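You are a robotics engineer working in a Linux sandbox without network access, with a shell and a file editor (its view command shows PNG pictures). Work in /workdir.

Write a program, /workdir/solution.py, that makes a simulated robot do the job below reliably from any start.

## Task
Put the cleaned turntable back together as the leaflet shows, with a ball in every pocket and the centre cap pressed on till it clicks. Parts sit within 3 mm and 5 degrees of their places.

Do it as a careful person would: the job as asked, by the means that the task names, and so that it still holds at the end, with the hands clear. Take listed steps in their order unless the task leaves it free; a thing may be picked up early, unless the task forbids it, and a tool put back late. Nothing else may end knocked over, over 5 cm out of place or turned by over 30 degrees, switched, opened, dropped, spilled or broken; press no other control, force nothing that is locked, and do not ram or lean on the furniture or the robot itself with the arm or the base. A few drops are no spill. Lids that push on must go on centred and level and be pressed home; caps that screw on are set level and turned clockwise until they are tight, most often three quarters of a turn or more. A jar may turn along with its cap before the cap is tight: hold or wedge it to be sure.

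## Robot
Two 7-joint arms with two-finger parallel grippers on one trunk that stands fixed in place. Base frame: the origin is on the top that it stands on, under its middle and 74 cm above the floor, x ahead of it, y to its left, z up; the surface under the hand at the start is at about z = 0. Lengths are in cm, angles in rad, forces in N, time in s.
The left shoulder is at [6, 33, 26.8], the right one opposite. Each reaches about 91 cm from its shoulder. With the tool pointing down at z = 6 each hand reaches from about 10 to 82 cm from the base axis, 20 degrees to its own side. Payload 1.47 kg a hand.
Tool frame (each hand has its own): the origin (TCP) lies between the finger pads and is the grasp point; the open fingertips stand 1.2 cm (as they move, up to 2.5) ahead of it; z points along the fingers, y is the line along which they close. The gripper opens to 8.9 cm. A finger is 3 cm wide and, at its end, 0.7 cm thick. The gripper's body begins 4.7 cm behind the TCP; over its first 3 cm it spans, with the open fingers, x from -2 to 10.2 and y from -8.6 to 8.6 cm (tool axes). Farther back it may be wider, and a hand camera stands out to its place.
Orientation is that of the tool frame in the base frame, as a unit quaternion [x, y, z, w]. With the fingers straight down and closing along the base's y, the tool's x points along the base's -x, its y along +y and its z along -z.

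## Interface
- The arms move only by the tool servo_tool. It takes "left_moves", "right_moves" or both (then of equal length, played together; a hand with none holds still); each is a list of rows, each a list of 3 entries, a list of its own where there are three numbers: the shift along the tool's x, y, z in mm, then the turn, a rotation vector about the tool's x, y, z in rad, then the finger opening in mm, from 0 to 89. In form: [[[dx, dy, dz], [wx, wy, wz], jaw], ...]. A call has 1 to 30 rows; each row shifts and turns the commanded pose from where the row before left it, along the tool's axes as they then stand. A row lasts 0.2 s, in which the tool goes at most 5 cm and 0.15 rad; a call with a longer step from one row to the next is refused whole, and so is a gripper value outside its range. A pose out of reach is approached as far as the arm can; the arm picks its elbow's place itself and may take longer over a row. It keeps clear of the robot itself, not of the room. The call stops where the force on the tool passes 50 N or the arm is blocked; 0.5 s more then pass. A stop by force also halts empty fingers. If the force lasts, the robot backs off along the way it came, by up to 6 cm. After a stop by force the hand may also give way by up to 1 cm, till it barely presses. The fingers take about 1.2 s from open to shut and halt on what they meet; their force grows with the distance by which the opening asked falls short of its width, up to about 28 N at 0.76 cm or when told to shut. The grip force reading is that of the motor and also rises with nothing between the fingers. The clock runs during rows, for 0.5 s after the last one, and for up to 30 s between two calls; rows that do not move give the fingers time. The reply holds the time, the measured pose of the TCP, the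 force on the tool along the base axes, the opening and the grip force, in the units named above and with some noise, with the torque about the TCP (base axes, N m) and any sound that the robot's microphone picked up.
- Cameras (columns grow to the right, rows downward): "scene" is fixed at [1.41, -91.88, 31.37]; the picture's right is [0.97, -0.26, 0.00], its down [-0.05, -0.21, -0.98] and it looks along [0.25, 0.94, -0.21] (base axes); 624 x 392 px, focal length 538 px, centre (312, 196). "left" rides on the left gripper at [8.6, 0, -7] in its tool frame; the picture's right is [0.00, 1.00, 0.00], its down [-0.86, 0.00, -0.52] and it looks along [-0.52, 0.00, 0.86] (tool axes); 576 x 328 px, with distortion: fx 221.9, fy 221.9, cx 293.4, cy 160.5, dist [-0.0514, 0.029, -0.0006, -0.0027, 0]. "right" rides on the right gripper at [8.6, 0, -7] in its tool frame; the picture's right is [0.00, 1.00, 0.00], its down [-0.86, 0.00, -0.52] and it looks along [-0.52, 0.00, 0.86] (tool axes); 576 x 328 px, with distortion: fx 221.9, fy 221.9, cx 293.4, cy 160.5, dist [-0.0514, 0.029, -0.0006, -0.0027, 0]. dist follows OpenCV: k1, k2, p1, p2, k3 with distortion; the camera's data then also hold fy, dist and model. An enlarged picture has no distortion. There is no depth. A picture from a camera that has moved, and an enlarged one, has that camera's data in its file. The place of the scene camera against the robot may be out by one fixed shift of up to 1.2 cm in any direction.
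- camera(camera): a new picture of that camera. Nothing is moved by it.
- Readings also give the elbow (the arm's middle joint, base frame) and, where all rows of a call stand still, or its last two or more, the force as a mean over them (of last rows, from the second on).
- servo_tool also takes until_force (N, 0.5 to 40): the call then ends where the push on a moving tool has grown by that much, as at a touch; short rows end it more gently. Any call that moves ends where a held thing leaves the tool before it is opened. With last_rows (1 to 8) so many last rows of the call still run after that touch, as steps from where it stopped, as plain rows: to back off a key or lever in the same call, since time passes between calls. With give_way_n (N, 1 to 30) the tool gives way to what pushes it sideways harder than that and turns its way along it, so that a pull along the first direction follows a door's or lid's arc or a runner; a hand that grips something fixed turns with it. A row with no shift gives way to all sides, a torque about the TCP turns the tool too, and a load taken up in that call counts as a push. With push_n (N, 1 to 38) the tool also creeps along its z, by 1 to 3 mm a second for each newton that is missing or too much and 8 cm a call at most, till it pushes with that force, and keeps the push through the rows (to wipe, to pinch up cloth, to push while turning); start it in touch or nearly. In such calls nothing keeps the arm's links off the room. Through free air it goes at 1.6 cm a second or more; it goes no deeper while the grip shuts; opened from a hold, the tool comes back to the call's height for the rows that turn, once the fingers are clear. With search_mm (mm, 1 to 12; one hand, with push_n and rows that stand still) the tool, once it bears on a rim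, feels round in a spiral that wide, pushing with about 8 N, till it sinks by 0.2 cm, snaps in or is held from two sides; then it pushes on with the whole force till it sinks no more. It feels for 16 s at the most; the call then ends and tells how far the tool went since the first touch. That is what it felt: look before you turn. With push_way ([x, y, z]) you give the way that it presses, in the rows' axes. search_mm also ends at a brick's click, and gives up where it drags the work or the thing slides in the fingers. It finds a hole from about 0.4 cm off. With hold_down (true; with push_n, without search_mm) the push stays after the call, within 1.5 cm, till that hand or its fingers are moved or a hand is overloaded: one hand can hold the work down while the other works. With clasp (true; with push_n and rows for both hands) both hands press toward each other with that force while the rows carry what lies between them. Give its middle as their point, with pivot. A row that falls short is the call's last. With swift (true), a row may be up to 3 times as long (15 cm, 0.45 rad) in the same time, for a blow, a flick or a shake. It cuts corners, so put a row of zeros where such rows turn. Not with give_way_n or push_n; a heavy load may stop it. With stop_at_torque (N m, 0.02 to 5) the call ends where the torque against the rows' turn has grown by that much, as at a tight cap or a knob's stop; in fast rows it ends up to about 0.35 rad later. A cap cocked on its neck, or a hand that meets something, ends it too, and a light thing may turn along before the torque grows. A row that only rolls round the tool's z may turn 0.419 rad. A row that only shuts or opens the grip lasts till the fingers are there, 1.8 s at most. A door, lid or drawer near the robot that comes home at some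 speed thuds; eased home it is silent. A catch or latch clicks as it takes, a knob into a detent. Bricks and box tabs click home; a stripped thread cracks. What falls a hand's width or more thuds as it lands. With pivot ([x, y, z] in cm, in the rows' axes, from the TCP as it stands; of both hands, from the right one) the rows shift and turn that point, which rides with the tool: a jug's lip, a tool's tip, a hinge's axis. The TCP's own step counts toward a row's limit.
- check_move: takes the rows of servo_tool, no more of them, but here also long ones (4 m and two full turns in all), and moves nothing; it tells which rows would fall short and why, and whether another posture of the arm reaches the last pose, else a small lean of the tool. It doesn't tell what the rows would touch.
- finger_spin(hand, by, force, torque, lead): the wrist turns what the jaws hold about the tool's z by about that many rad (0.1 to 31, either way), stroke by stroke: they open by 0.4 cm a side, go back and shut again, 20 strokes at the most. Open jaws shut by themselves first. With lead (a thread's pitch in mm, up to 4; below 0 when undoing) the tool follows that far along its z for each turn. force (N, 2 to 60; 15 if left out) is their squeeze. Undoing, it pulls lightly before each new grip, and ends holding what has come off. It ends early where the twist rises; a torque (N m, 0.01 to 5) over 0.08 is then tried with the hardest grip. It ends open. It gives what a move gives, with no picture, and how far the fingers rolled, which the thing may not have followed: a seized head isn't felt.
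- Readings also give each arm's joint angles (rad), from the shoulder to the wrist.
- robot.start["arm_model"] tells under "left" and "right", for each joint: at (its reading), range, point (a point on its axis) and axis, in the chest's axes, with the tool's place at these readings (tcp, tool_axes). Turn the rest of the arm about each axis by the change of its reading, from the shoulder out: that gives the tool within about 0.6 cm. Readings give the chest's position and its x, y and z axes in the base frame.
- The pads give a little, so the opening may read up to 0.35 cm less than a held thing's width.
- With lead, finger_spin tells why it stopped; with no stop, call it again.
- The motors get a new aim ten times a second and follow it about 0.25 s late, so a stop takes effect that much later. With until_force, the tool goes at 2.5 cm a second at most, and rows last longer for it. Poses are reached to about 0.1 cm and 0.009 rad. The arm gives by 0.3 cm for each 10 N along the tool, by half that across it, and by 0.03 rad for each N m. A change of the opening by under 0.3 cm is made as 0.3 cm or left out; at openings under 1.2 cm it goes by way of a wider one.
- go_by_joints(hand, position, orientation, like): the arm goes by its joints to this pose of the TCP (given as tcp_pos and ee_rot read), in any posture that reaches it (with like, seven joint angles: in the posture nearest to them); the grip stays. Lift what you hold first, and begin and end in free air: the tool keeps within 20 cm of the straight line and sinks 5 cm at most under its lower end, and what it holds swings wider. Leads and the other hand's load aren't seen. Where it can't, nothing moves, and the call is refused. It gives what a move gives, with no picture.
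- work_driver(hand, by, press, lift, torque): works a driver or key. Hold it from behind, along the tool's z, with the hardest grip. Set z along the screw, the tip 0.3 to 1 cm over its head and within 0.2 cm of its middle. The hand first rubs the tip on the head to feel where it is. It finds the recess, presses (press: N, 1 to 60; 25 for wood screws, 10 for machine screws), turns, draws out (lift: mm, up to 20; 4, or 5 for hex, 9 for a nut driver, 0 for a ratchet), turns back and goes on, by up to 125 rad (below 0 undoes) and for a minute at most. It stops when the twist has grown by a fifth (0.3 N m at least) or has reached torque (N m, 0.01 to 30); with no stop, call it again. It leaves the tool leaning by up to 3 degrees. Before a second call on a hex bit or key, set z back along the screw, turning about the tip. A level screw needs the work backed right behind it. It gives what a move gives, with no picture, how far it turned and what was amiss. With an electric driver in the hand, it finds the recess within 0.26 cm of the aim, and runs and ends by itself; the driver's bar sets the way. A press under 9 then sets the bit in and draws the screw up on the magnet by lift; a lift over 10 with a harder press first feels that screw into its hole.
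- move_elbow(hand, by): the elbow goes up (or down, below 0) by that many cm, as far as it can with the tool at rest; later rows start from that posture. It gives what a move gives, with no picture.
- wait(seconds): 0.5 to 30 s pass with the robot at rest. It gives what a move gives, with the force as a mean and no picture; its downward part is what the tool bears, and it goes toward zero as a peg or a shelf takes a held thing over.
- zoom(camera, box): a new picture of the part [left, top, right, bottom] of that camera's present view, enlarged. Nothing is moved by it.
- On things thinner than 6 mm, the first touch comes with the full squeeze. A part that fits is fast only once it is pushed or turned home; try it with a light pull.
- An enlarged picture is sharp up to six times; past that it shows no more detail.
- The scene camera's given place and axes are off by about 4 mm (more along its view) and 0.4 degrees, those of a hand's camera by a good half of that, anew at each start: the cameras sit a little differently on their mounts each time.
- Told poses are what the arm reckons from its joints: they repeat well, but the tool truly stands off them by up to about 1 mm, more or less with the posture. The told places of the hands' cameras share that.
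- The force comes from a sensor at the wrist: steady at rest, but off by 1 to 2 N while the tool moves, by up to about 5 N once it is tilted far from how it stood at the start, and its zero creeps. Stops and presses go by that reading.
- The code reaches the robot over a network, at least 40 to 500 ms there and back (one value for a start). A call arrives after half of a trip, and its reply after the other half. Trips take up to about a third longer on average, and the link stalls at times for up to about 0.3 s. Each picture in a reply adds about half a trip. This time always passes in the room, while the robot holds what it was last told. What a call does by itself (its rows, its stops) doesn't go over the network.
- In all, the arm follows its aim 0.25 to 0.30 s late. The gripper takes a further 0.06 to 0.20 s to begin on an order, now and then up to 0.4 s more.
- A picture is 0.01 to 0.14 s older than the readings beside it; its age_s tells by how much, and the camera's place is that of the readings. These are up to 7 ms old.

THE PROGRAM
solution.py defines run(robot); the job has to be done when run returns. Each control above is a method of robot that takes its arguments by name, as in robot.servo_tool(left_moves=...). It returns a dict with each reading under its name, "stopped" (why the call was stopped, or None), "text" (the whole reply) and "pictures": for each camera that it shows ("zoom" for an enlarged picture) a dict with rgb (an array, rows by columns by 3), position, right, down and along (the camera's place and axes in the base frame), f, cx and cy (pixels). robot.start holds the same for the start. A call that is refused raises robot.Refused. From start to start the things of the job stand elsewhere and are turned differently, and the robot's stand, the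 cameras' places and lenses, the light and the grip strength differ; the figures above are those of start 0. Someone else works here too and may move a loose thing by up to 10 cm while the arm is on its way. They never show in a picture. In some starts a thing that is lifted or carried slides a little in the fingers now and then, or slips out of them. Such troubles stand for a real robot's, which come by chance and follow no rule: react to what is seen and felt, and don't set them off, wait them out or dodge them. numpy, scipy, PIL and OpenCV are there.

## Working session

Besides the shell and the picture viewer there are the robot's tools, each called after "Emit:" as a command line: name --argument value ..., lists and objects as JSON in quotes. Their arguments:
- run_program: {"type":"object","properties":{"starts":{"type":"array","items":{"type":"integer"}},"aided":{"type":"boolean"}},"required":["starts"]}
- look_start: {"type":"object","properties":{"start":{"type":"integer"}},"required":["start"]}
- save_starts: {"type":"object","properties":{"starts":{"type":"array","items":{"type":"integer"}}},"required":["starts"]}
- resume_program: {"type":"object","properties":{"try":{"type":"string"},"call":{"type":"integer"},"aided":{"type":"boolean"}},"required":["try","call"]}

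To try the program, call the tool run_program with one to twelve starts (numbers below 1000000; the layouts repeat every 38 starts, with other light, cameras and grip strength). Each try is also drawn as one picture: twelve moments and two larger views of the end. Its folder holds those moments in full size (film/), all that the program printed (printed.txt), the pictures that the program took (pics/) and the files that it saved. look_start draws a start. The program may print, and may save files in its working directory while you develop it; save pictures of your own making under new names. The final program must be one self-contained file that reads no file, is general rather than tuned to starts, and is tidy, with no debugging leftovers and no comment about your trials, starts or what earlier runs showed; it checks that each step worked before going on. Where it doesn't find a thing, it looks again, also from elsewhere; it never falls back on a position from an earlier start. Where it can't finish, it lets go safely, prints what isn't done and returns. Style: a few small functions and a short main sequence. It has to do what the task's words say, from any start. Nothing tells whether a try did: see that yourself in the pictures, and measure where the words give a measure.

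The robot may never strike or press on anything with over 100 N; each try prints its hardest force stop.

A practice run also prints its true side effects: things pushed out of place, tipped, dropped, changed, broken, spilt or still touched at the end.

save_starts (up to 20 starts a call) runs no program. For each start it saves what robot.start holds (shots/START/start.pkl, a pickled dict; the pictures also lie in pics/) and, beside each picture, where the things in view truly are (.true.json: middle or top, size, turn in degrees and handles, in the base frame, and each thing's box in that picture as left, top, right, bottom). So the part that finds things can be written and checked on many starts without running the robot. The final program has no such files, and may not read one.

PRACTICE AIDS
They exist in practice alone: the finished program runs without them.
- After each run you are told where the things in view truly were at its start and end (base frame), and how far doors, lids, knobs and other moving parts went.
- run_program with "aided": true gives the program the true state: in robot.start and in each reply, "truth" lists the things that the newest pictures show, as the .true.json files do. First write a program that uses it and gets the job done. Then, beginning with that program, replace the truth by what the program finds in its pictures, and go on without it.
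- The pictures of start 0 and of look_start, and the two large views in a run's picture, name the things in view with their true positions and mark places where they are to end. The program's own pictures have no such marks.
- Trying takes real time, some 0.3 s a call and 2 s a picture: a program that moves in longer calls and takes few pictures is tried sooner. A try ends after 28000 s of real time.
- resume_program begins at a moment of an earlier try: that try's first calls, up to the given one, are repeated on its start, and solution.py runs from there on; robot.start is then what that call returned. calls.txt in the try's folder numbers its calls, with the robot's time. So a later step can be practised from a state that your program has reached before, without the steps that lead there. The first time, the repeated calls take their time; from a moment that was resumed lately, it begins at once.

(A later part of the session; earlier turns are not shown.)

View /tmp/m.png

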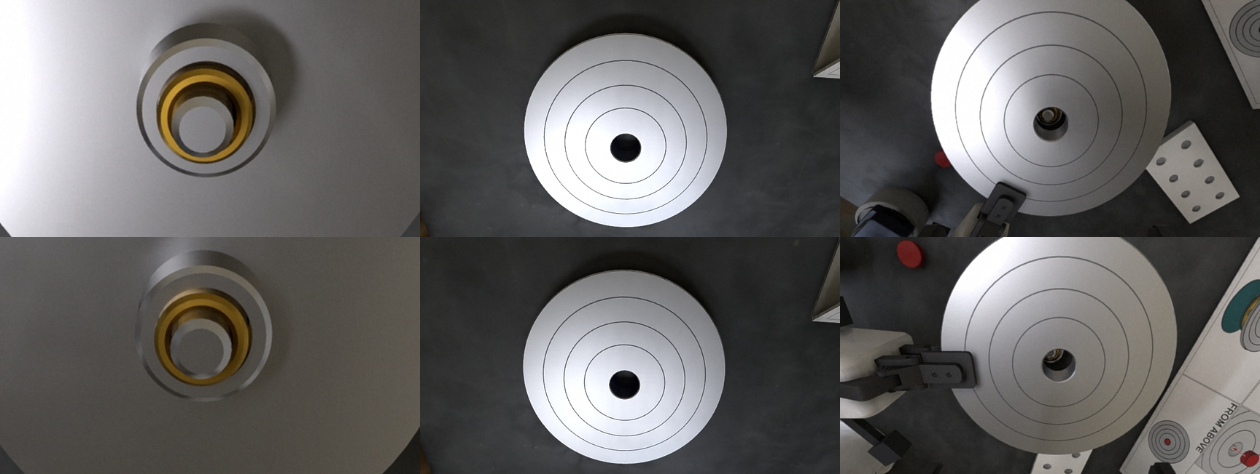

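View /workdir/runs/044_start204/film/07_605s.png

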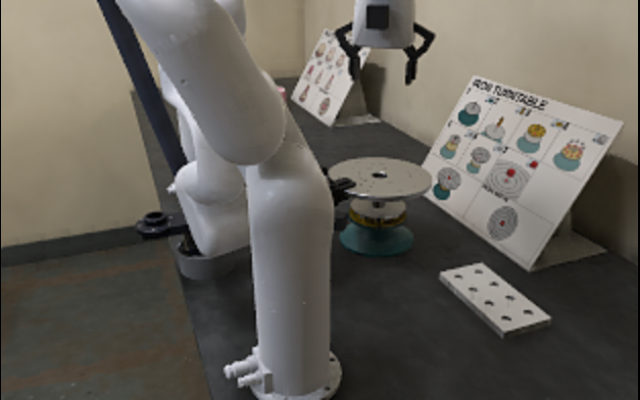

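Emit:
run_program --starts '[204,203,207,211]' --aided true

```text
start 204: the program ran to its end; ended at 1613 s after 752 calls; force stops 0; side effects: none; picture: runs/045_start204/film.png
truly, at the start (base frame, cm): brass bush middle [5.1, -9.8, 1.9], turned 80.0 degrees; ball cage middle [23.9, -21.1, 0.7], turned 1.0 degrees; steel ball middle [32.9, -20.8, 0.8], turned -119.0 degrees; steel ball middle [45.5, -12.9, 0.8], turned 167.0 degrees; steel ball middle [31.1, -34.0, 0.8], turned -105.0 degrees; steel ball middle [44.6, -43.2, 0.8], turned 176.0 degrees; steel ball middle [22.3, -12.0, 0.8], turned 74.0 degrees; steel ball middle [46.2, -5.3, 0.8], turned -146.0 degrees; steel ball middle [52.4, -26.8, 0.8], turned 15.0 degrees; steel ball middle [50.5, -10.0, 0.8], turned -120.0 degrees; top race middle [37.3, 13.5, 0.9], turned -96.0 degrees; turntable platter middle [46.5, 35.5, 1.5], turned 105.0 degrees; ball holder middle [42.1, -28.5, 0.7], turned -90.0 degrees; leaflet middle [63.5, -3.0, 13.3], turned -90.0 degrees; turntable foot middle [33.6, -3.0, 5.3], turned -90.0 degrees
truly, at the end (base frame, cm): ball cage middle [33.7, -2.9, 6.7], turned -6.0 degrees; steel ball middle [37.9, -3.3, 6.8], turned 138.0 degrees; steel ball middle [33.3, -7.1, 6.8], turned -15.0 degrees; steel ball middle [36.4, -6.1, 6.8], turned -170.0 degrees; top race middle [33.7, -3.0, 8.5], turned -101.0 degrees; turntable platter middle [49.9, -0.5, 5.0], turned 102.0 degrees; centre cap middle [15.0, 0.8, 0.6], turned -113.0 degrees; sugar rose middle [26.4, 68.5, 2.7], turned -90.0 degrees; sugar rose middle [26.4, 63.3, 2.7], turned -90.0 degrees; cake candle middle [31.6, 68.5, 5.0], turned -90.0 degrees; sugar rose middle [31.6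, 73.7, 2.7], turned -90.0 degrees; cake candle middle [31.6, 63.3, 5.0], turned -90.0 degrees; chocolate brownie middle [30.6, -80.0, 1.1], turned -96.0 degrees; cake candle middle [36.8, 73.7, 5.0], turned -90.0 degrees; heart topper middle [36.8, 63.3, 5.4], turned -90.0 degrees; decoration block middle [31.6, 68.5, 1.5], turned -90.0 degrees
Once more, as the fingers did not close on the cage.
Once more, as the left arm was stopped on its way.
Once more, as the platter does not go on.
Once more, as the platter does not go on.
Once more, as the platter does not go on.
Once more, as the left arm was stopped on its way.
Once more, as the platter is not felt at its seat.
Once more, as the platter is not felt at its seat.
Once more, as the platter is not where it was seen.
Stopped, as the platter is not felt at its seat. Not mounted: platter, centre cap

start 203: the program ran to its end; ended at 959 s after 461 calls; force stops 0; side effects: none; picture: runs/045_start203/film.png
truly, at the start (base frame, cm): brass bush middle [24.4, 1.1, 1.9], turned -51.0 degrees; ball cage middle [11.2, -10.9, 0.7], turned -10.0 degrees; steel ball middle [21.6, -4.7, 0.8], turned -150.0 degrees; steel ball middle [17.5, 1.6, 0.8], turned 13.0 degrees; steel ball middle [49.1, 18.6, 0.8], turned 25.0 degrees; steel ball middle [54.2, -16.4, 0.8], turned 104.0 degrees; steel ball middle [40.0, 24.0, 0.8], turned 59.0 degrees; steel ball middle [48.6, -5.4, 0.8], turned 2.0 degrees; steel ball middle [33.1, -23.5, 0.8], turned -59.0 degrees; steel ball middle [28.2, -5.1, 0.8], turned -96.0 degrees; top race middle [38.6, 33.1, 0.9], turned 173.0 degrees; turntable platter middle [36.7, 53.3, 1.5], turned -180.0 degrees; centre cap middle [20.6, 20.3, 0.6], turned -70.0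 degrees; leaflet middle [63.5, 12.0, 13.3], turned -90.0 degrees; ball holder middle [42.1, -13.5, 0.7], turned -90.0 degrees; turntable foot middle [33.6, 12.0, 5.3], turned -90.0 degrees
truly, at the end (base frame, cm): brass bush middle [33.6, 11.9, 7.9], turned -45.0 degrees; top race middle [33.7, 11.9, 8.5], turned 97.0 degrees; turntable platter middle [33.6, 11.9, 9.4], turned 56.0 degrees; centre cap middle [33.6, 11.9, 10.4], turned -118.0 degrees; sugar rose middle [26.4, 78.3, 2.7], turned -90.0 degrees; sugar rose middle [26.4, 83.5, 2.7], turned -90.0 degrees; cake candle middle [31.6, 78.3, 5.0], turned -90.0 degrees; cake candle middle [31.6, 83.5, 5.0], turned -90.0 degrees; heart topper middle [36.8, 78.3, 5.4], turned -90.0 degrees; sugar rose middle [31.6, 88.7, 2.7], turned -90.0 degrees; decoration block middle [31.6, 83.5, 1.5], turned -90.0 degrees; chocolate brownie middle [30.6, -65.0, 1.1], turned -96.0 degrees; cake candle middle [36.8, 83.5, 5.0], turned -90.0 degrees; cake candle middle [36.8, 88.7, 5.0], turned -90.0 degrees
Once more, as the centre cap does not go on.
The turntable is together, and its cap has clicked.

start 207: the program ran to its end; ended at 740 s after 418 calls; force stops 0; side effects: none; picture: runs/045_start207/film.png
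truly, at the start (base frame, cm): brass bush middle [49.7, 3.9, 1.9], turned -26.0 degrees; ball cage middle [27.8, -4.9, 0.7], turned -62.0 degrees; steel ball middle [24.9, -15.3, 0.8], turned -23.0 degrees; steel ball middle [50.5, -6.5, 0.8], turned -156.0 degrees; steel ball middle [50.8, -2.4, 0.8], turned -111.0 degrees; steel ball middle [18.9, 22.2, 0.8], turned 144.0 degrees; steel ball middle [21.2, -16.4, 0.8], turned -92.0 degrees; steel ball middle [38.7, -24.3, 0.8], turned 141.0 degrees; steel ball middle [47.7, 18.1, 0.8], turned -6.0 degrees; top race middle [46.1, 33.9, 0.9], turned -99.0 degrees; turntable platter middle [18.7, 54.1, 1.5], turned -53.0 degrees; centre cap middle [30.5, 29.9, 0.6], turned 84.0 degrees; ball holder middle [42.1, -8.5, 0.7], turned -90.0 degrees; leaflet middle [63.5, 17.0, 13.3], turned -90.0 degrees; turntable foot middle [33.6, 17.0, 5.3], turned -90.0 degrees
truly, at the end (base frame, cm): brass bush middle [33.6, 17.0, 7.9], turned 34.0 degrees; ball cage middle [33.6, 17.0, 6.7], turned -32.0 degrees; steel ball middle [32.6, 21.1, 6.8], turned -157.0 degrees; steel ball middle [30.0, 19.1, 6.8], turned -172.0 degrees; steel ball middle [35.8, 20.6, 6.8], turned 12.0 degrees; top race middle [33.6, 17.0, 8.5], turned -130.0 degrees; turntable platter middle [33.6, 17.0, 9.4], turned -22.0 degrees; centre cap middle [33.6, 17.0, 10.4], turned 65.0 degrees; sugar rose middle [26.4, 83.3, 2.7], turned -90.0 degrees; cake candle middle [31.6, 83.3, 5.0], turned -90.0 degrees; sugar rose middle [26.4, 88.5, 2.7], turned -90.0 degrees; cake candle middle [31.6, 88.5, 5.0], turned -90.0 degrees; heart topper middle [36.8, 83.3, 5.4], turned -90.0 degrees; decoration block middle [31.6, 88.5, 1.5], turned -90.0 degrees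; chocolate brownie middle [30.6, -60.0, 1.1], turned -96.0 degrees; cake candle middle [36.8, 88.5, 5.0], turned -90.0 degrees
The turntable is together, and its cap has clicked.

start 211: the program ran to its end; ended at 888 s after 430 calls; force stops 0; side effects: none; picture: runs/045_start211/film.png
truly, at the start (base frame, cm): brass bush middle [12.2, 0.8, 1.9], turned 32.0 degrees; ball cage middle [16.5, -17.5, 0.7], turned 75.0 degrees; steel ball middle [31.4, -34.8, 0.8], turned 79.0 degrees; steel ball middle [40.3, 3.1, 0.8], turned 164.0 degrees; steel ball middle [45.5, 3.4, 0.8], turned -114.0 degrees; steel ball middle [8.5, 5.1, 0.8], turned -111.0 degrees; steel ball middle [41.5, 19.7, 0.8], turned -179.0 degrees; steel ball middle [17.3, 3.3, 0.8], turned -63.0 degrees; steel ball middle [22.4, -34.0, 0.8], turned -11.0 degrees; steel ball middle [45.6, -23.1, 0.8], turned 127.0 degrees; top race middle [30.9, 24.2, 0.9], turned -98.0 degrees; turntable platter middle [25.0, 44.4, 1.5], turned 83.0 degrees; centre cap middle [30.6, -6.1, 0.6], turned 171.0 degrees; leaflet middle [58.5, 7.0, 13.3], turned -90.0 degrees; ball holder middle [37.1, -18.5, 0.7], turned -90.0 degrees; turntable foot middle [28.6, 7.0, 5.3], turned -90.0 degrees
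truly, at the end (base frame, cm): brass bush middle [28.6, 7.0, 7.9], turned 29.0 degrees; ball cage middle [28.6, 6.9, 6.7], turned 104.0 degrees; steel ball middle [32.3, 4.8, 6.8], turned 144.0 degrees; steel ball middle [32.7, 8.0, 6.8], turned -110.0 degrees; steel ball middle [25.1, 9.0, 6.8], turned 174.0 degrees; steel ball middle [27.6, 11.0, 6.8], turned 155.0 degrees; steel ball middle [30.9, 10.6, 6.8], turned -48.0 degrees; top race middle [28.7, 7.0, 8.5], turned -128.0 degrees; turntable platter middle [28.6, 7.0, 9.4], turned 112.0 degrees; centre cap middle [28.6, 7.0, 10.4], turned 179.0 degrees; sugar rose middle [21.4, 73.3, 2.7], turned -90.0 degrees; sugar rose middle [21.4, 78.5, 2.7], turned -90.0 degrees; cake candle middle [26.6, 73.3, 5.0], turned -90.0 degrees; cake candle middle [26.6, 78.5, 5.0], turned -90.0 degrees; heart topper middle [31.8, 73.3, 5.4], turned -90.0 degrees; sugar rose middle [26.6, 83.7, 2.7], turned -90.0 degrees
The turntable is together, and its cap has clicked.
```

```bash
cd /workdir; grep -n PRINT runs/045_start204/log.txt; awk '/put_platter/{f=1} f' runs/045_start204/log.txt | cut -c1-260 | grep -v "camera\|survey" | head -150
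```

```text
97:   PRINT Once more, as the fingers did not close on the cage.
307:   PRINT Once more, as the left arm was stopped on its way.
411:   PRINT Once more, as the platter does not go on.
474:   PRINT Once more, as the platter does not go on.
539:   PRINT Once more, as the platter does not go on.
610:   PRINT Once more, as the left arm was stopped on its way.
644:   PRINT Once more, as the platter is not felt at its seat.
675:   PRINT Once more, as the platter is not felt at its seat.
710:   PRINT Once more, as the platter is not where it was seen.
742:   PRINT Stopped, as the platter is not felt at its seat. Not mounted: platter, centre cap
376 t=682.8 r [33.0, -3.74, 28.81] F [-0.1, -0.3, -0.3] w 8.87 g 0.1 go<approach<approach<put_platter<mount M [0.04, -0.03, -0.01] q [-0.138, -0.419, 0.815, 2.135, 0.311, 1.318, -0.274]  
   WAY right cost 0.0 best 0.0 polar [0. 0. 0.] put_platter
377 zoom right pic 71 find_axis<put_platter<mount
   SEE spindle [33.66 -3.04  0.  ] off [-0.08 -0.01] dr=0.011 q=0.77 s=0.71 TRUE d=[-0.06  0.04] z=0.0 tilt=0 z0 0.0
380 t=688.4 l [48.39, 35.4, 21.96] F [-0.3, 0.5, 0.0] w 8.87 g 0.0 go<approach<approach<pick_platter<put_platter<mount M [-0.07, -0.04, 0.01] q [-0.499, -0.15, 0.422, 2.217, 0.075, 1.066, -0.066]  
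   WAY left cost 1.0 best 1.0 polar [0. 0. 0.] pick_platter
381 zoom left pic 72 pick_platter<put_platter<mount
   SEE platter [46.55 35.38  0.  ] off [ 0.05 -0.12] dr=-0.043 q=0.99 s=0.78 TRUE d=[-0.05  0.12] z=0.0 tilt=0 z0 0.0
382 check l (row 19: the arm would meet the robot's body; short by 2.9 c
385 t=703.0 l [39.11, 27.9, 10.68] F [0.4, -0.1, 0.4] w 8.87 g 0.1 go<approach<approach<pick_platter<put_platter<mount M [0.03, 0.14, 0.08] q [-0.71, -0.834, 1.609, 2.869, -0.808, 0.494, 0.841]  
   WAY left cost 3.4 best 2.5 polar [-0.17  0.    1.57] pick_platter
386 t=706.2 l [39.09, 27.98, 5.6] F [0.3, 0.1, 0.0] w 8.87 g 0.0 feel<pick_platter<put_platter<mount M [0.06, 0.09, 0.07] q [-0.915, -0.941, 1.873, 2.819, -0.787, 0.38, 0.986]  
387 t=708.5 l [41.23, 30.04, 5.59] F [0.4, -0.1, 0.3] w 8.87 g 0.0 feel<pick_platter<put_platter<mount M [0.05, 0.1, 0.09] q [-1.019, -1.033, 1.85, 2.805, -0.883, 0.25, 1.028]  
388 t=711.7 l [40.98, 29.8, 5.69] F [0.1, -0.5, -0.9] w 1.61 g 0.4 pick_platter<put_platter<mount M [0.09, 0.1, 0.11] q [-1.021, -1.038, 1.955, 2.763, -0.93, 0.41, 1.161]  
389 t=712.9 l [40.99, 29.82, 5.69] F [0.6, 0.5, 0.0] w 0.99 g 27.8 set_jaw<pick_platter<put_platter<mount M [0.15, 0.02, 0.09] q [-1.023, -1.04, 1.958, 2.761, -0.929, 0.412, 1.161]  
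390 t=715.0 l [40.17, 29.01, 8.85] F [0.2, 0.2, -4.3] w 0.99 g 27.4 go<pick_platter<put_platter<mount M [-0.22, 0.4, 0.07] q [-0.941, -1.108, 2.08, 2.712, -0.813, 0.691, 1.175]  
391 t=717.8 l [38.17, 24.56, 8.82] F [0.2, 0.0, -4.5] w 0.99 g 28.0 go<put_platter<mount M [-0.2, 0.42, 0.07] q [-0.885, -0.983, 2.129, 2.67, -0.819, 0.848, 1.183]  
392 t=720.4 l [36.25, 20.26, 8.86] F [0.4, 0.0, -4.5] w 0.99 g 27.8 go<put_platter<mount M [-0.15, 0.42, 0.07] q [-0.89, -0.845, 2.215, 2.616, -0.88, 1.011, 1.229]  
393 t=723.0 l [34.28, 15.92, 10.06] F [0.4, 0.1, -4.7] w 0.99 g 27.5 go<put_platter<mount M [-0.13, 0.41, 0.06] q [-0.864, -0.745, 2.265, 2.56, -0.895, 1.15, 1.204]  
394 t=726.3 l [32.39, 11.57, 13.87] F [0.7, 0.0, -4.6] w 0.99 g 28.0 go<put_platter<mount M [-0.1, 0.43, 0.1] q [-0.733, -0.635, 2.194, 2.522, -0.911, 1.271, 1.115]  
395 t=728.9 l [30.5, 7.22, 14.85] F [1.0, 0.5, -4.5] w 0.99 g 28.6 go<put_platter<mount M [-0.08, 0.44, 0.05] q [-0.695, -0.632, 2.22, 2.442, -0.902, 1.321, 1.061]  
396 t=731.8 l [28.67, 2.94, 14.85] F [0.6, 0.1, -4.5] w 0.99 g 27.8 go<put_platter<mount M [-0.05, 0.46, 0.06] q [-0.831, -0.583, 2.405, 2.337, -0.96, 1.428, 1.077]  
397 t=734.4 l [26.85, -1.26, 14.8] F [0.4, -0.1, -4.6] w 0.99 g 27.6 go<put_platter<mount M [-0.03, 0.47, 0.07] q [-1.054, -0.559, 2.686, 2.224, -1.051, 1.559, 1.105]  
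398 t=737.0 l [25.02, -5.57, 14.77] F [0.4, 0.0, -4.5] w 0.99 g 27.5 go<put_platter<mount M [0.0, 0.46, 0.05] q [-1.258, -0.581, 2.943, 2.1, -1.134, 1.672, 1.1]  
399 zoom right pic 73 put_platter<mount
   HELD platter true-est in tool axes [-0.26  0.15  0.57] tilt 1 lean -0.0
   SEE platter [34.17 -2.65 12.35] off [0.54 0.36] dr=-0.133 q=0.83 s=0.60 TRUE d=[-0.07  0.05] z=11.9 tilt=1 z0 12.35
400 t=738.2 l [24.54, -5.93, 14.37] F [0.5, 0.2, -4.5] w 0.99 g 27.8 slide_on<put_platter<mount M [-0.01, 0.49, 0.03] q [-1.321, -0.593, 3.021, 2.08, -1.148, 1.707, 1.115]  
401 t=744.7 l [24.46, -5.91, 11.57] F [0.2, 0.2, -4.5] w 0.99 g 28.0 feel<slide_on<put_platter<mount M [0.0, 0.48, 0.02] q [-1.34, -0.67, 3.04, 2.049, -1.143, 1.695, 1.159]  
402 t=757.3 l [24.46, -5.91, 11.57] F [0.3, 0.3, -4.6] w 0.99 g 27.6 push<slide_on<put_platter<mount M [0.01, 0.46, 0.01] q [-1.34, -0.67, 3.04, 2.049, -1.143, 1.695, 1.159]  
403 t=758.5 l [24.55, -5.91, 13.58] F [0.5, 0.2, -4.8] w 0.99 g 27.9 shift<slide_on<put_platter<mount M [0.02, 0.44, 0.03] q [-1.328, -0.614, 3.028, 2.072, -1.147, 1.703, 1.127]  
   PRINT Once more, as the platter does not go on.
405 t=760.1 r [32.96, -3.81, 33.83] F [-0.2, -0.4, -0.2] w 8.87 g 0.0 rise<park<let_go  
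407 t=766.2 r [9.06, -74.89, 34.1] F [0.0, -0.4, -0.3] w 8.87 g 0.1 park<let_go  
408 t=772.1 l [40.41, 29.01, 9.09] F [0.9, -0.2, -4.8] w 0.99 g 27.6 put_back_platter<let_go M [-0.17, 0.37, 0.15] q [-1.356, -0.684, 2.339, 2.656, -1.234, 1.121, 1.445]  
409 t=774.5 l [41.1, 29.78, 5.95] F [0.9, 0.0, -4.7] w 0.99 g 27.5 put_back_platter<let_go M [-0.22, 0.38, 0.11] q [-1.424, -0.557, 2.239, 2.702, -1.384, 0.906, 1.426]  
410 t=775.7 l [41.08, 29.79, 5.92] F [0.1, 0.0, -1.2] w 1.61 g 1.1 set_jaw<put_back_platter<let_go M [0.06, 0.12, 0.09] q [-1.422, -0.557, 2.238, 2.702, -1.386, 0.904, 1.429]  
411 t=779.0 l [41.34, 30.02, 5.88] F [0.4, 0.0, 0.0] w 8.83 g 0.0 put_back_platter<let_go M [0.07, 0.1, 0.11] q [-1.431, -0.422, 2.135, 2.733, -1.47, 0.838, 1.361]  
412 t=781.6 l [39.22, 27.98, 10.69] F [0.4, 0.1, -0.1] w 8.83 g 0.0 put_back_platter<let_go M [0.07, 0.09, 0.09] q [-1.246, 0.002, 2.042, 2.794, -1.428, 1.213, 1.204]  
414 t=784.0 l [39.18, 27.84, 34.05] F [0.4, 0.0, 0.0] w 8.83 g 0.1 rise<park<let_go  
416 t=790.1 l [8.98, 74.84, 34.2] F [0.0, 0.4, -0.3] w 8.83 g 0.0 park<let_go  
417 t=794.2 l [9.01, 74.86, 34.04] F [-0.1, 0.2, -0.1] w 8.83 g 0.0 settle_posture<park<let_go  
   LEAFLET [64. -3.]
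   SURVEY [33.75 -3.    0.  ] [('platter', (47.0, 35.75)), ('cap', (15.25, 1.0))]
   TRUTH [('ball(29.5, -2.6, 6.8)', 9), ('ball(30.4, -5.5, 6.8)', 19), ('ball(31.0, 0.3, 6.8)', 13), ('ball(33.3, -7.1, 6.8)', 16), ('ball(34.1, 1.4, 6.8)', 16), ('ball(36.3, -6.2, 6.8)', 5), ('ball(37.0, -0.3, 6.8)', 14), ('ball(37.9, -3.4, 6.8)', 6), ('bush(
440 t=850.9 r [33.95, -3.96, 28.88] F [0.0, -0.2, -0.1] w 8.87 g 0.0 go<approach<approach<put_platter<mount M [0.02, 0.01, 0.0] q [0.003, -0.34, 0.695, 2.122, 0.223, 1.293, -1.257]  
   WAY right cost 0.0 best 0.0 polar [1.06 0.   0.  ] put_platter
441 zoom right pic 82 find_axis<put_platter<mount
   SEE spindle [33.68 -2.9   0.  ] off [-0.07  0.1 ] dr=0.103 q=0.46 s=0.74 TRUE d=[-0.08 -0.1 ] z=0.0 tilt=0 z0 0.0
444 t=856.4 l [48.97, 35.83, 22.04] F [0.4, 0.1, 0.1] w 8.83 g 0.1 go<approach<approach<pick_platter<put_platter<mount M [-0.01, 0.05, 0.01] q [-0.668, -0.141, 0.578, 2.194, 0.091, 1.07, -0.072]  
   WAY left cost 1.0 best 1.0 polar [0. 0. 0.] pick_platter
445 zoom left pic 83 pick_platter<put_platter<mount
   SEE platter [47.03 35.73  0.  ] off [ 0.03 -0.02] dr=-0.045 q=0.98 s=0.79 TRUE d=[-0.03  0.07] z=0.0 tilt=0 z0 0.0
446 check l (row 19: the arm would meet the robot's body; short by 2.3 c
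449 t=870.0 l [39.64, 28.29, 10.64] F [0.3, -0.1, 0.6] w 8.83 g 0.1 go<approach<approach<pick_platter<put_platter<mount M [0.01, 0.13, 0.07] q [-0.724, -0.97, 1.653, 2.89, -0.585, 0.389, 0.675]  
   WAY left cost 4.2 best 3.3 polar [-0.17  0.    1.57] pick_platter
450 t=873.3 l [39.58, 28.24, 5.62] F [0.6, -0.1, 0.2] w 8.83 g 0.1 feel<pick_platter<put_platter<mount M [0.05, 0.13, 0.12] q [-0.887, -1.051, 1.892, 2.838, -0.552, 0.297, 0.81]  
451 t=875.9 l [41.66, 30.45, 5.6] F [0.5, 0.1, 0.1] w 8.83 g 0.0 feel<pick_platter<put_platter<mount M [0.06, 0.11, 0.09] q [-1.054, -1.025, 1.845, 2.791, -0.951, 0.251, 1.073]  
452 t=879.2 l [41.5, 30.12, 5.73] F [0.2, -0.2, -1.1] w 1.61 g 0.5 pick_platter<put_platter<mount M [0.08, 0.08, 0.07] q [-1.059, -1.026, 1.957, 2.745, -0.984, 0.422, 1.192]  
453 t=880.4 l [41.4, 30.2, 5.7] F [0.5, 0.4, 0.1] w 0.99 g 28.0 set_jaw<pick_platter<put_platter<mount M [0.1, 0.1, 0.11] q [-1.056, -1.026, 1.958, 2.749, -0.983, 0.422, 1.194]  
454 t=882.4 l [40.65, 29.31, 8.81] F [0.4, 0.0, -4.3] w 0.99 g 27.9 go<pick_platter<put_platter<mount M [-0.21, 0.4, 0.08] q [-0.976, -1.096, 2.079, 2.704, -0.857, 0.693, 1.206]  
455 t=885.1 l [38.58, 24.93, 8.83] F [0.6, 0.1, -4.8] w 0.99 g 27.6 go<put_platter<mount M [-0.16, 0.4, 0.11] q [-0.894, -0.991, 2.122, 2.677, -0.84, 0.827, 1.19]  
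456 t=887.7 l [36.59, 20.53, 8.83] F [0.6, 0.2, -4.7] w 0.99 g 28.1 go<put_platter<mount M [-0.14, 0.41, 0.1] q [-0.885, -0.874, 2.201, 2.613, -0.862, 0.99, 1.211]  
457 t=890.3 l [34.57, 16.15, 9.87] F [0.5, 0.3, -4.4] w 0.99 g 28.3 go<put_platter<mount M [-0.14, 0.46, 0.04] q [-0.867, -0.763, 2.262, 2.559, -0.894, 1.136, 1.208]  
458 t=893.6 l [32.64, 11.82, 13.8] F [0.6, 0.1, -4.6] w 0.99 g 27.6 go<put_platter<mount M [-0.1, 0.45, 0.08] q [-0.728, -0.635, 2.182, 2.531, -0.915, 1.255, 1.115]  
459 t=896.2 l [30.66, 7.54, 14.99] F [0.3, 0.2, -4.7] w 0.99 g 28.3 go<put_platter<mount M [-0.07, 0.47, 0.07] q [-0.698, -0.611, 2.217, 2.456, -0.918, 1.325, 1.073]  
460 t=898.8 l [28.69, 3.23, 14.92] F [0.6, 0.0, -4.7] w 0.99 g 27.6 go<put_platter<mount M [-0.04, 0.46, 0.08] q [-0.794, -0.592, 2.37, 2.353, -0.955, 1.41, 1.079]  
461 t=901.5 l [26.89, -1.14, 14.95] F [0.6, 0.1, -4.6] w 0.99 g 28.6 go<put_platter<mount M [-0.02, 0.47, 0.06] q [-1.052, -0.55, 2.683, 2.232, -1.056, 1.559, 1.107]  
462 t=904.1 l [25.02, -5.4, 14.9] F [0.6, 0.2, -4.4] w 0.99 g 27.8 go<put_platter<mount M [0.01, 0.51, 0.03] q [-1.264, -0.572, 2.951, 2.112, -1.141, 1.676, 1.103]  
463 zoom right pic 84 put_platter<mount
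   HELD platter true-est in tool axes [-0.1   0.22  0.61] tilt 1 lean -0.0
   SEE platter [34.22 -2.58 12.52] off [0.58 0.3 ] dr=-0.145 q=0.85 s=0.49 TRUE d=[-0.02 -0.02] z=12.1 tilt=1 z0 12.52
464 t=905.3 l [24.51, -5.77, 14.39] F [0.5, 0.1, -4.6] w 0.99 g 27.7 slide_on<put_platter<mount M [0.01, 0.48, 0.05] q [-1.323, -0.588, 3.025, 2.089, -1.152, 1.709, 1.117]  
465 t=911.6 l [24.48, -5.74, 11.78] F [0.7, 0.2, -4.5] w 0.99 g 27.6 feel<slide_on<put_platter<mount M [0.01, 0.49, 0.04] q [-1.346, -0.66, 3.049, 2.061, -1.15, 1.698, 1.161]  
466 t=924.2 l [24.48, -5.74, 11.78] F [0.7, 0.1, -4.6] w 0.99 g 27.5 push<slide_on<put_platter<mount M [0.01, 0.48, 0.05] q [-1.346, -0.66, 3.049, 2.061, -1.15, 1.698, 1.161]  
467 t=925.4 l [24.45, -5.71, 13.77] F [0.6, 0.0, -4.5] w 0.99 g 28.4 shift<slide_on<put_platter<mount M [0.01, 0.49, 0.06] q [-1.328, -0.606, 3.033, 2.082, -1.15, 1.709, 1.127]  
   PRINT Once more, as the platter does not go on.
469 t=927.0 r [34.05, -4.0, 34.02] F [0.1, -0.3, -0.3] w 8.87 g 0.0 rise<park<let_go  
471 t=933.8 r [11.97, -73.99, 34.1] F [-0.3, -0.2, -0.1] w 8.87 g 0.1 park<let_go  
472 t=934.8 r [9.0, -74.86, 34.09] F [0.0, -0.1, 0.0] w 8.87 g 0.1 park<let_go  
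473 t=935.8 r [8.99, -74.84, 33.99] F [-0.1, -0.3, 0.2] w 8.87 g 0.1 settle_posture<park<let_go  
474 t=941.7 l [40.7, 29.28, 8.83] F [0.4, 0.0, -4.2] w 0.99 g 27.7 put_back_platter<let_go M [-0.25, 0.44, 0.08] q [-1.372, -0.693, 2.339, 2.651, -1.237, 1.108, 1.452]  
475 t=944.3 l [41.45, 30.21, 5.83] F [-0.1, 0.5, -1.4] w 0.99 g 28.2 put_back_platter<let_go M [0.1, 0.1, 0.12] q [-1.443, -0.572, 2.241, 2.695, -1.395, 0.895, 1.431]  
476 t=945.3 l [41.51, 30.09, 5.8] F [0.1, -0.2, -0.6] w 1.61 g 0.5 set_jaw<put_back_platter<let_go M [0.04, 0.12, 0.08] q [-1.443, -0.565, 2.236, 2.695, -1.398, 0.89, 1.429]  
477 t=948.6 l [41.73, 30.37, 5.64] F [0.5, 0.0, 0.0] w 8.87 g 0.1 put_back_platter<let_go M [0.06, 0.1, 0.1] q [-1.454, -0.438, 2.135, 2.724, -1.484, 0.819, 1.36]  
478 t=951.0 l [39.68, 28.28, 10.65] F [0.5, 0.1, 0.0] w 8.87 g 0.2 put_back_platter<let_go M [0.06, 0.11, 0.1] q [-1.264, -0.005, 2.035, 2.793, -1.447, 1.196, 1.201]  
480 t=953.4 l [39.74, 28.41, 33.99] F [0.6, -0.2, -0.1] w 8.87 g 0.0 rise<park<let_go  
482 t=959.4 l [9.02, 74.88, 33.99] F [0.1, 0.5, 0.3] w 8.87 g 0.1 park<let_go  
483 t=963.0 l [8.99, 74.91, 33.96] F [-0.1, 0.3, 0.3] w 8.87 g 0.0 settle_posture<park<let_go  
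   LEAFLET [64. -3.]
   SURVEY [33.75 -3.    0.  ] [('platter', (47.5, 36.25)), ('cap', (15.25, 0.75))]
   TRUTH [('ball(29.5, -2.6, 6.8)', 9), ('ball(30.4, -5.5, 6.8)', 19), ('ball(31.0, 0.3, 6.8)', 13), ('ball(33.3, -7.1, 6.8)', 16), ('ball(34.1, 1.4, 6.8)', 16), ('ball(36.3, -6.2, 6.8)', 5), ('ball(37.0, -0.3, 6.8)', 14), ('ball(37.9, -3.4, 6.8)', 6), ('bush(
506 t=1019.6 r [33.63, -3.95, 28.97] F [-0.3, -0.2, 0.2] w 8.87 g 0.0 go<approach<approach<put_platter<mount M [0.03, -0.04, -0.01] q [-0.258, -0.456, 0.894, 2.119, 0.358, 1.339, -1.114]  
   WAY right cost 0.0 best 0.0 polar [0.8 0.  0. ] put_platter
507 zoom right pic 93 find_axis<put_platter<mount
   SEE spindle [33.69 -3.04  0.  ] off [-0.06 -0.04] dr=0.011 q=0.93 s=0.73 TRUE d=[-0.09  0.04] z=0.0 tilt=0 z0 0.0
510 t=1025.1 l [49.44, 36.31, 21.86] F [0.1, 0.3, 0.0] w 8.87 g 0.1 go<approach<approach<pick_platter<put_platter<mount M [-0.03, 0.01, 0.02] q [-0.693, -0.117, 0.597, 2.175, 0.075, 1.072, -0.061]  
   WAY left cost 1.0 best 1.0 polar [0. 0. 0.] pick_platter
511 zoom left pic 94 pick_platter<put_platter<mount
   SEE platter [47.57 36.14  0.  ] off [ 0.07 -0.11] dr=-0.031 q=1.00 s=0.79 TRUE d=[-0.07  0.16] z=0.0 tilt=0 z0 0.0
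512 check l (row 19: the arm would meet the robot's body; short by 2.5 c
515 t=1038.0 l [40.17, 28.82, 10.62] F [0.2, 0.2, 0.3] w 8.87 g 0.1 go<approach<approach<pick_platter<put_platter<mount M [0.04, 0.11, 0.06] q [-0.759, -0.995, 1.662, 2.889, -0.593, 0.354, 0.674]  
   WAY left cost 4.1 best 3.1 polar [-0.17  0.    1.57] pick_platter
516 t=1041.3 l [40.14, 28.67, 5.6] F [0.4, -0.1, 0.4] w 8.87 g 0.1 feel<pick_platter<put_platter<mount M [0.03, 0.13, 0.1] q [-0.913, -1.077, 1.894, 2.834, -0.557, 0.269, 0.806]  
517 t=1043.9 l [42.24, 30.81, 5.59] F [0.1, 0.1, 0.1] w 8.87 g 0.1 feel<pick_platter<put_platter<mount M [0.05, 0.08, 0.06] q [-1.086, -1.033, 1.843, 2.775, -1.009, 0.241, 1.112]  
518 t=1047.1 l [41.99, 30.55, 5.74] F [0.7, 0.3, -1.3] w 1.64 g 0.0 pick_platter<put_platter<mount M [0.07, 0.07, 0.07] q [-1.089, -1.025, 1.95, 2.738, -1.044, 0.41, 1.23]  
519 t=1048.4 l [42.0, 30.57, 5.74] F [0.5, 0.7, 0.1] w 0.99 g 28.3 set_jaw<pick_platter<put_platter<mount M [0.12, 0.05, 0.09] q [-1.089, -1.026, 1.953, 2.737, -1.044, 0.414, 1.23]  
520 t=1050.6 l [41.16, 29.78, 8.83] F [0.4, 0.1, -4.8] w 0.99 g 28.1 go<pick_platter<put_platter<mount M [-0.19, 0.37, 0.08] q [-1.077, -1.0, 2.107, 2.683, -1.002, 0.775, 1.297]  
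521 t=1053.2 l [39.05, 25.27, 8.8] F [0.3, 0.2, -4.6] w 0.99 g 28.2 go<put_platter<mount M [-0.19, 0.41, 0.07] q [-0.967, -0.941, 2.149, 2.662, -0.922, 0.874, 1.255]  
522 t=1056.0 l [36.98, 20.82, 8.75] F [0.4, 0.5, -4.4] w 0.99 g 28.5 go<put_platter<mount M [-0.17, 0.45, 0.03] q [-0.895, -0.881, 2.199, 2.62, -0.885, 0.976, 1.23]  
523 t=1058.6 l [34.92, 16.41, 9.62] F [0.5, 0.0, -4.6] w 0.99 g 28.1 go<put_platter<mount M [-0.14, 0.43, 0.1] q [-0.864, -0.784, 2.251, 2.566, -0.897, 1.107, 1.21]  
524 t=1061.8 l [32.9, 11.91, 13.58] F [0.4, 0.2, -4.7] w 0.99 g 28.0 go<put_platter<mount M [-0.1, 0.43, 0.04] q [-0.726, -0.661, 2.173, 2.531, -0.906, 1.234, 1.114]  
525 t=1064.6 l [30.91, 7.55, 14.87] F [0.4, 0.3, -4.6] w 0.99 g 27.2 go<put_platter<mount M [-0.08, 0.46, 0.03] q [-0.663, -0.649, 2.176, 2.457, -0.895, 1.288, 1.052]  
526 t=1067.3 l [28.84, 3.24, 14.87] F [0.5, 0.3, -4.7] w 0.99 g 27.9 go<put_platter<mount M [-0.04, 0.45, 0.03] q [-0.808, -0.586, 2.381, 2.353, -0.963, 1.412, 1.079]  
527 t=1069.9 l [26.93, -1.2, 14.88] F [0.6, 0.3, -4.5] w 0.99 g 27.7 go<put_platter<mount M [-0.03, 0.49, 0.03] q [-1.033, -0.56, 2.658, 2.227, -1.044, 1.548, 1.1]  
528 t=1072.6 l [25.07, -5.55, 14.84] F [0.4, 0.4, -4.6] w 0.99 g 27.5 go<put_platter<mount M [0.01, 0.48, 0.01] q [-1.23, -0.579, 2.911, 2.105, -1.127, 1.656, 1.093]  
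529 zoom right pic 95 put_platter<mount
   HELD platter true-est in tool axes [-0.23  0.22  0.7 ] tilt 1 lean -0.0
   SEE platter [34.36 -2.56 12.42] off [0.67 0.46] dr=-0.144 q=0.83 s=0.53 TRUE d=[-0.06 -0.04] z=12.0 tilt=1 z0 12.42
530 t=1074.1 l [24.4, -5.99, 14.38] F [0.4, 0.2, -4.5] w 0.99 g 27.9 slide_on<put_platter<mount M [-0.01, 0.49, 0.04] q [-1.312, -0.595, 3.014, 2.077, -1.145, 1.705, 1.11]  
531 t=1080.3 l [24.43, -5.98, 11.93] F [0.4, 0.2, -4.8] w 0.99 g 27.6 feel<slide_on<put_platter<mount M [0.01, 0.45, 0.03] q [-1.347, -0.66, 3.049, 2.053, -1.147, 1.7, 1.152]  
532 t=1093.0 l [24.42, -5.98, 11.93] F [0.5, 0.1, -4.9] w 0.99 g 28.0 push<slide_on<put_platter<mount M [0.01, 0.44, 0.05] q [-1.347, -0.66, 3.049, 2.053, -1.147, 1.7, 1.152]  
533 t=1094.2 l [24.44, -5.97, 13.9] F [0.5, 0.3, -4.6] w 0.99 g 28.0 shift<slide_on<put_platter<mount M [-0.01, 0.47, 0.03] q [-1.33, -0.607, 3.033, 2.073, -1.148, 1.71, 1.121]  
   PRINT Once more, as the platter does not go on.
535 t=1095.7 r [33.63, -3.99, 34.07] F [0.0, -0.7, 0.1] w 8.87 g 0.1 rise<park<let_go  
537 t=1101.9 r [8.99, -74.93, 33.94] F [0.0, -0.6, 0.5] w 8.87 g 0.0 park<let_go  
538 t=1107.7 l [41.41, 29.78, 8.9] F [0.6, 0.2, -4.5] w 0.99 g 27.6 put_back_platter<let_go M [-0.21, 0.39, 0.11] q [-1.443, -0.668, 2.37, 2.648, -1.299, 1.136, 1.48]  
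539 t=1110.3 l [42.04, 30.53, 5.86] F [-0.6, -0.1, -1.8] w 0.99 g 27.8 put_back_platter<let_go M [0.01, 0.19, 0.16] q [-1.513, -0.543, 2.281, 2.688, -1.445, 0.927, 1.447]  
540 t=1111.3 l [42.11, 30.49, 5.85] F [0.1, -0.6, -0.8] w 1.61 g 0.4 set_jaw<put_back_platter<let_go M [0.07, 0.1, 0.11] q [-1.515, -0.541, 2.278, 2.686, -1.447, 0.922, 1.445]  
541 t=1114.5 l [42.35, 30.79, 5.71] F [0.5, 0.3, 0.2] w 8.83 g 0.1 put_back_platter<let_go M [0.02, 0.12, 0.07] q [-1.534, -0.41, 2.183, 2.716, -1.531, 0.846, 1.372]  
542 t=1117.3 l [40.16, 28.72, 10.63] F [0.3, -0.1, -0.1] w 8.83 g 0.1 put_back_platter<let_go M [0.07, 0.09, 0.09] q [-1.37, -0.01, 2.117, 2.789, -1.468, 1.185, 1.194]  
544 t=1119.7 l [40.14, 28.68, 34.02] F [0.5, 0.2, 0.0] w 8.83 g 0.0 rise<park<let_go  
546 t=1125.7 l [8.94, 74.83, 33.97] F [-0.1, 0.2, 0.4] w 8.83 g 0.1 park<let_go  
547 t=1129.3 l [8.98, 74.91, 34.04] F [0.3, 0.1, -0.2] w 8.83 g 0.1 settle_posture<park<let_go  
   LEAFLET [64. -3.]
   SURVEY [33.75 -3.    0.  ] [('platter', (48.0, 36.5)), ('cap', (15.25, 0.75))]
   TRUTH [('ball(29.5, -2.6, 6.8)', 9), ('ball(30.4, -5.5, 6.8)', 19), ('ball(31.0, 0.3, 6.8)', 13), ('ball(33.3, -7.1, 6.8)', 16), ('ball(34.1, 1.4, 6.8)', 16), ('ball(36.3, -6.2, 6.8)', 5), ('ball(37.0, -0.3, 6.8)', 14), ('ball(37.9, -3.4, 6.8)', 6), ('bush(
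571 t=1187.8 r [33.92, -3.91, 28.97] F [0.1, -0.6, 0.4] w 8.87 g 0.1 go<approach<approach<put_platter<mount M [0.08, 0.01, -0.01] q [0.031, -0.335, 0.674, 2.122, 0.215, 1.292, -1.248]  
   WAY right cost 0.0 best 0.0 polar [1.06 0.   0.  ] put_platter
572 zoom right pic 104 find_axis<put_platter<mount
   SEE spindle [33.65 -2.94  0.  ] off [-0.1   0.06] dr=0.095 q=0.42 s=0.74 TRUE d=[-0.05 -0.06] z=0.0 tilt=0 z0 0.0
575 t=1193.3 l [49.99, 36.65, 21.79] F [0.3, 0.5, 0.0] w 8.83 g 0.0 go<approach<approach<pick_platter<put_platter<mount M [-0.07, 0.04, 0.01] q [-0.651, -0.089, 0.553, 2.155, 0.052, 1.07, -0.044]  
   WAY left cost 1.0 best 1.0 polar [0. 0. 0.] pick_platter
576 zoom left pic 105 pick_platter<put_platter<mount
   SEE platter [48.13 36.59  0.  ] off [0.13 0.09] dr=-0.045 q=0.99 s=0.75 TRUE d=[-0.13  0.11] z=0.0 tilt=0 z0 0.0
577 check l (row 19: the arm would meet the robot's body; short by 2.0 c
580 t=1206.9 l [40.67, 29.29, 10.47] F [0.5, -0.1, 0.1] w 8.83 g 0.1 go<approach<approach<pick_platter<put_platter<mount M [0.06, 0.11, 0.1] q [-0.806, -0.958, 1.648, 2.873, -0.728, 0.358, 0.759]  
   WAY left cost 3.5 best 2.5 polar [-0.17  0.    1.57] pick_platter
581 t=1210.1 l [40.56, 29.28, 5.57] F [-0.1, 0.4, 1.0] w 8.83 g 0.1 feel<pick_platter<put_platter<mount M [0.1, 0.12, 0.08] q [-0.96, -1.054, 1.876, 2.822, -0.695, 0.267, 0.892]  
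582 t=1212.6 l [42.68, 31.4, 5.58] F [0.3, 0.2, 0.0] w 8.83 g 0.1 feel<pick_platter<put_platter<mount M [0.04, 0.1, 0.07] q [-1.114, -1.056, 1.838, 2.768, -1.037, 0.213, 1.121]  
```

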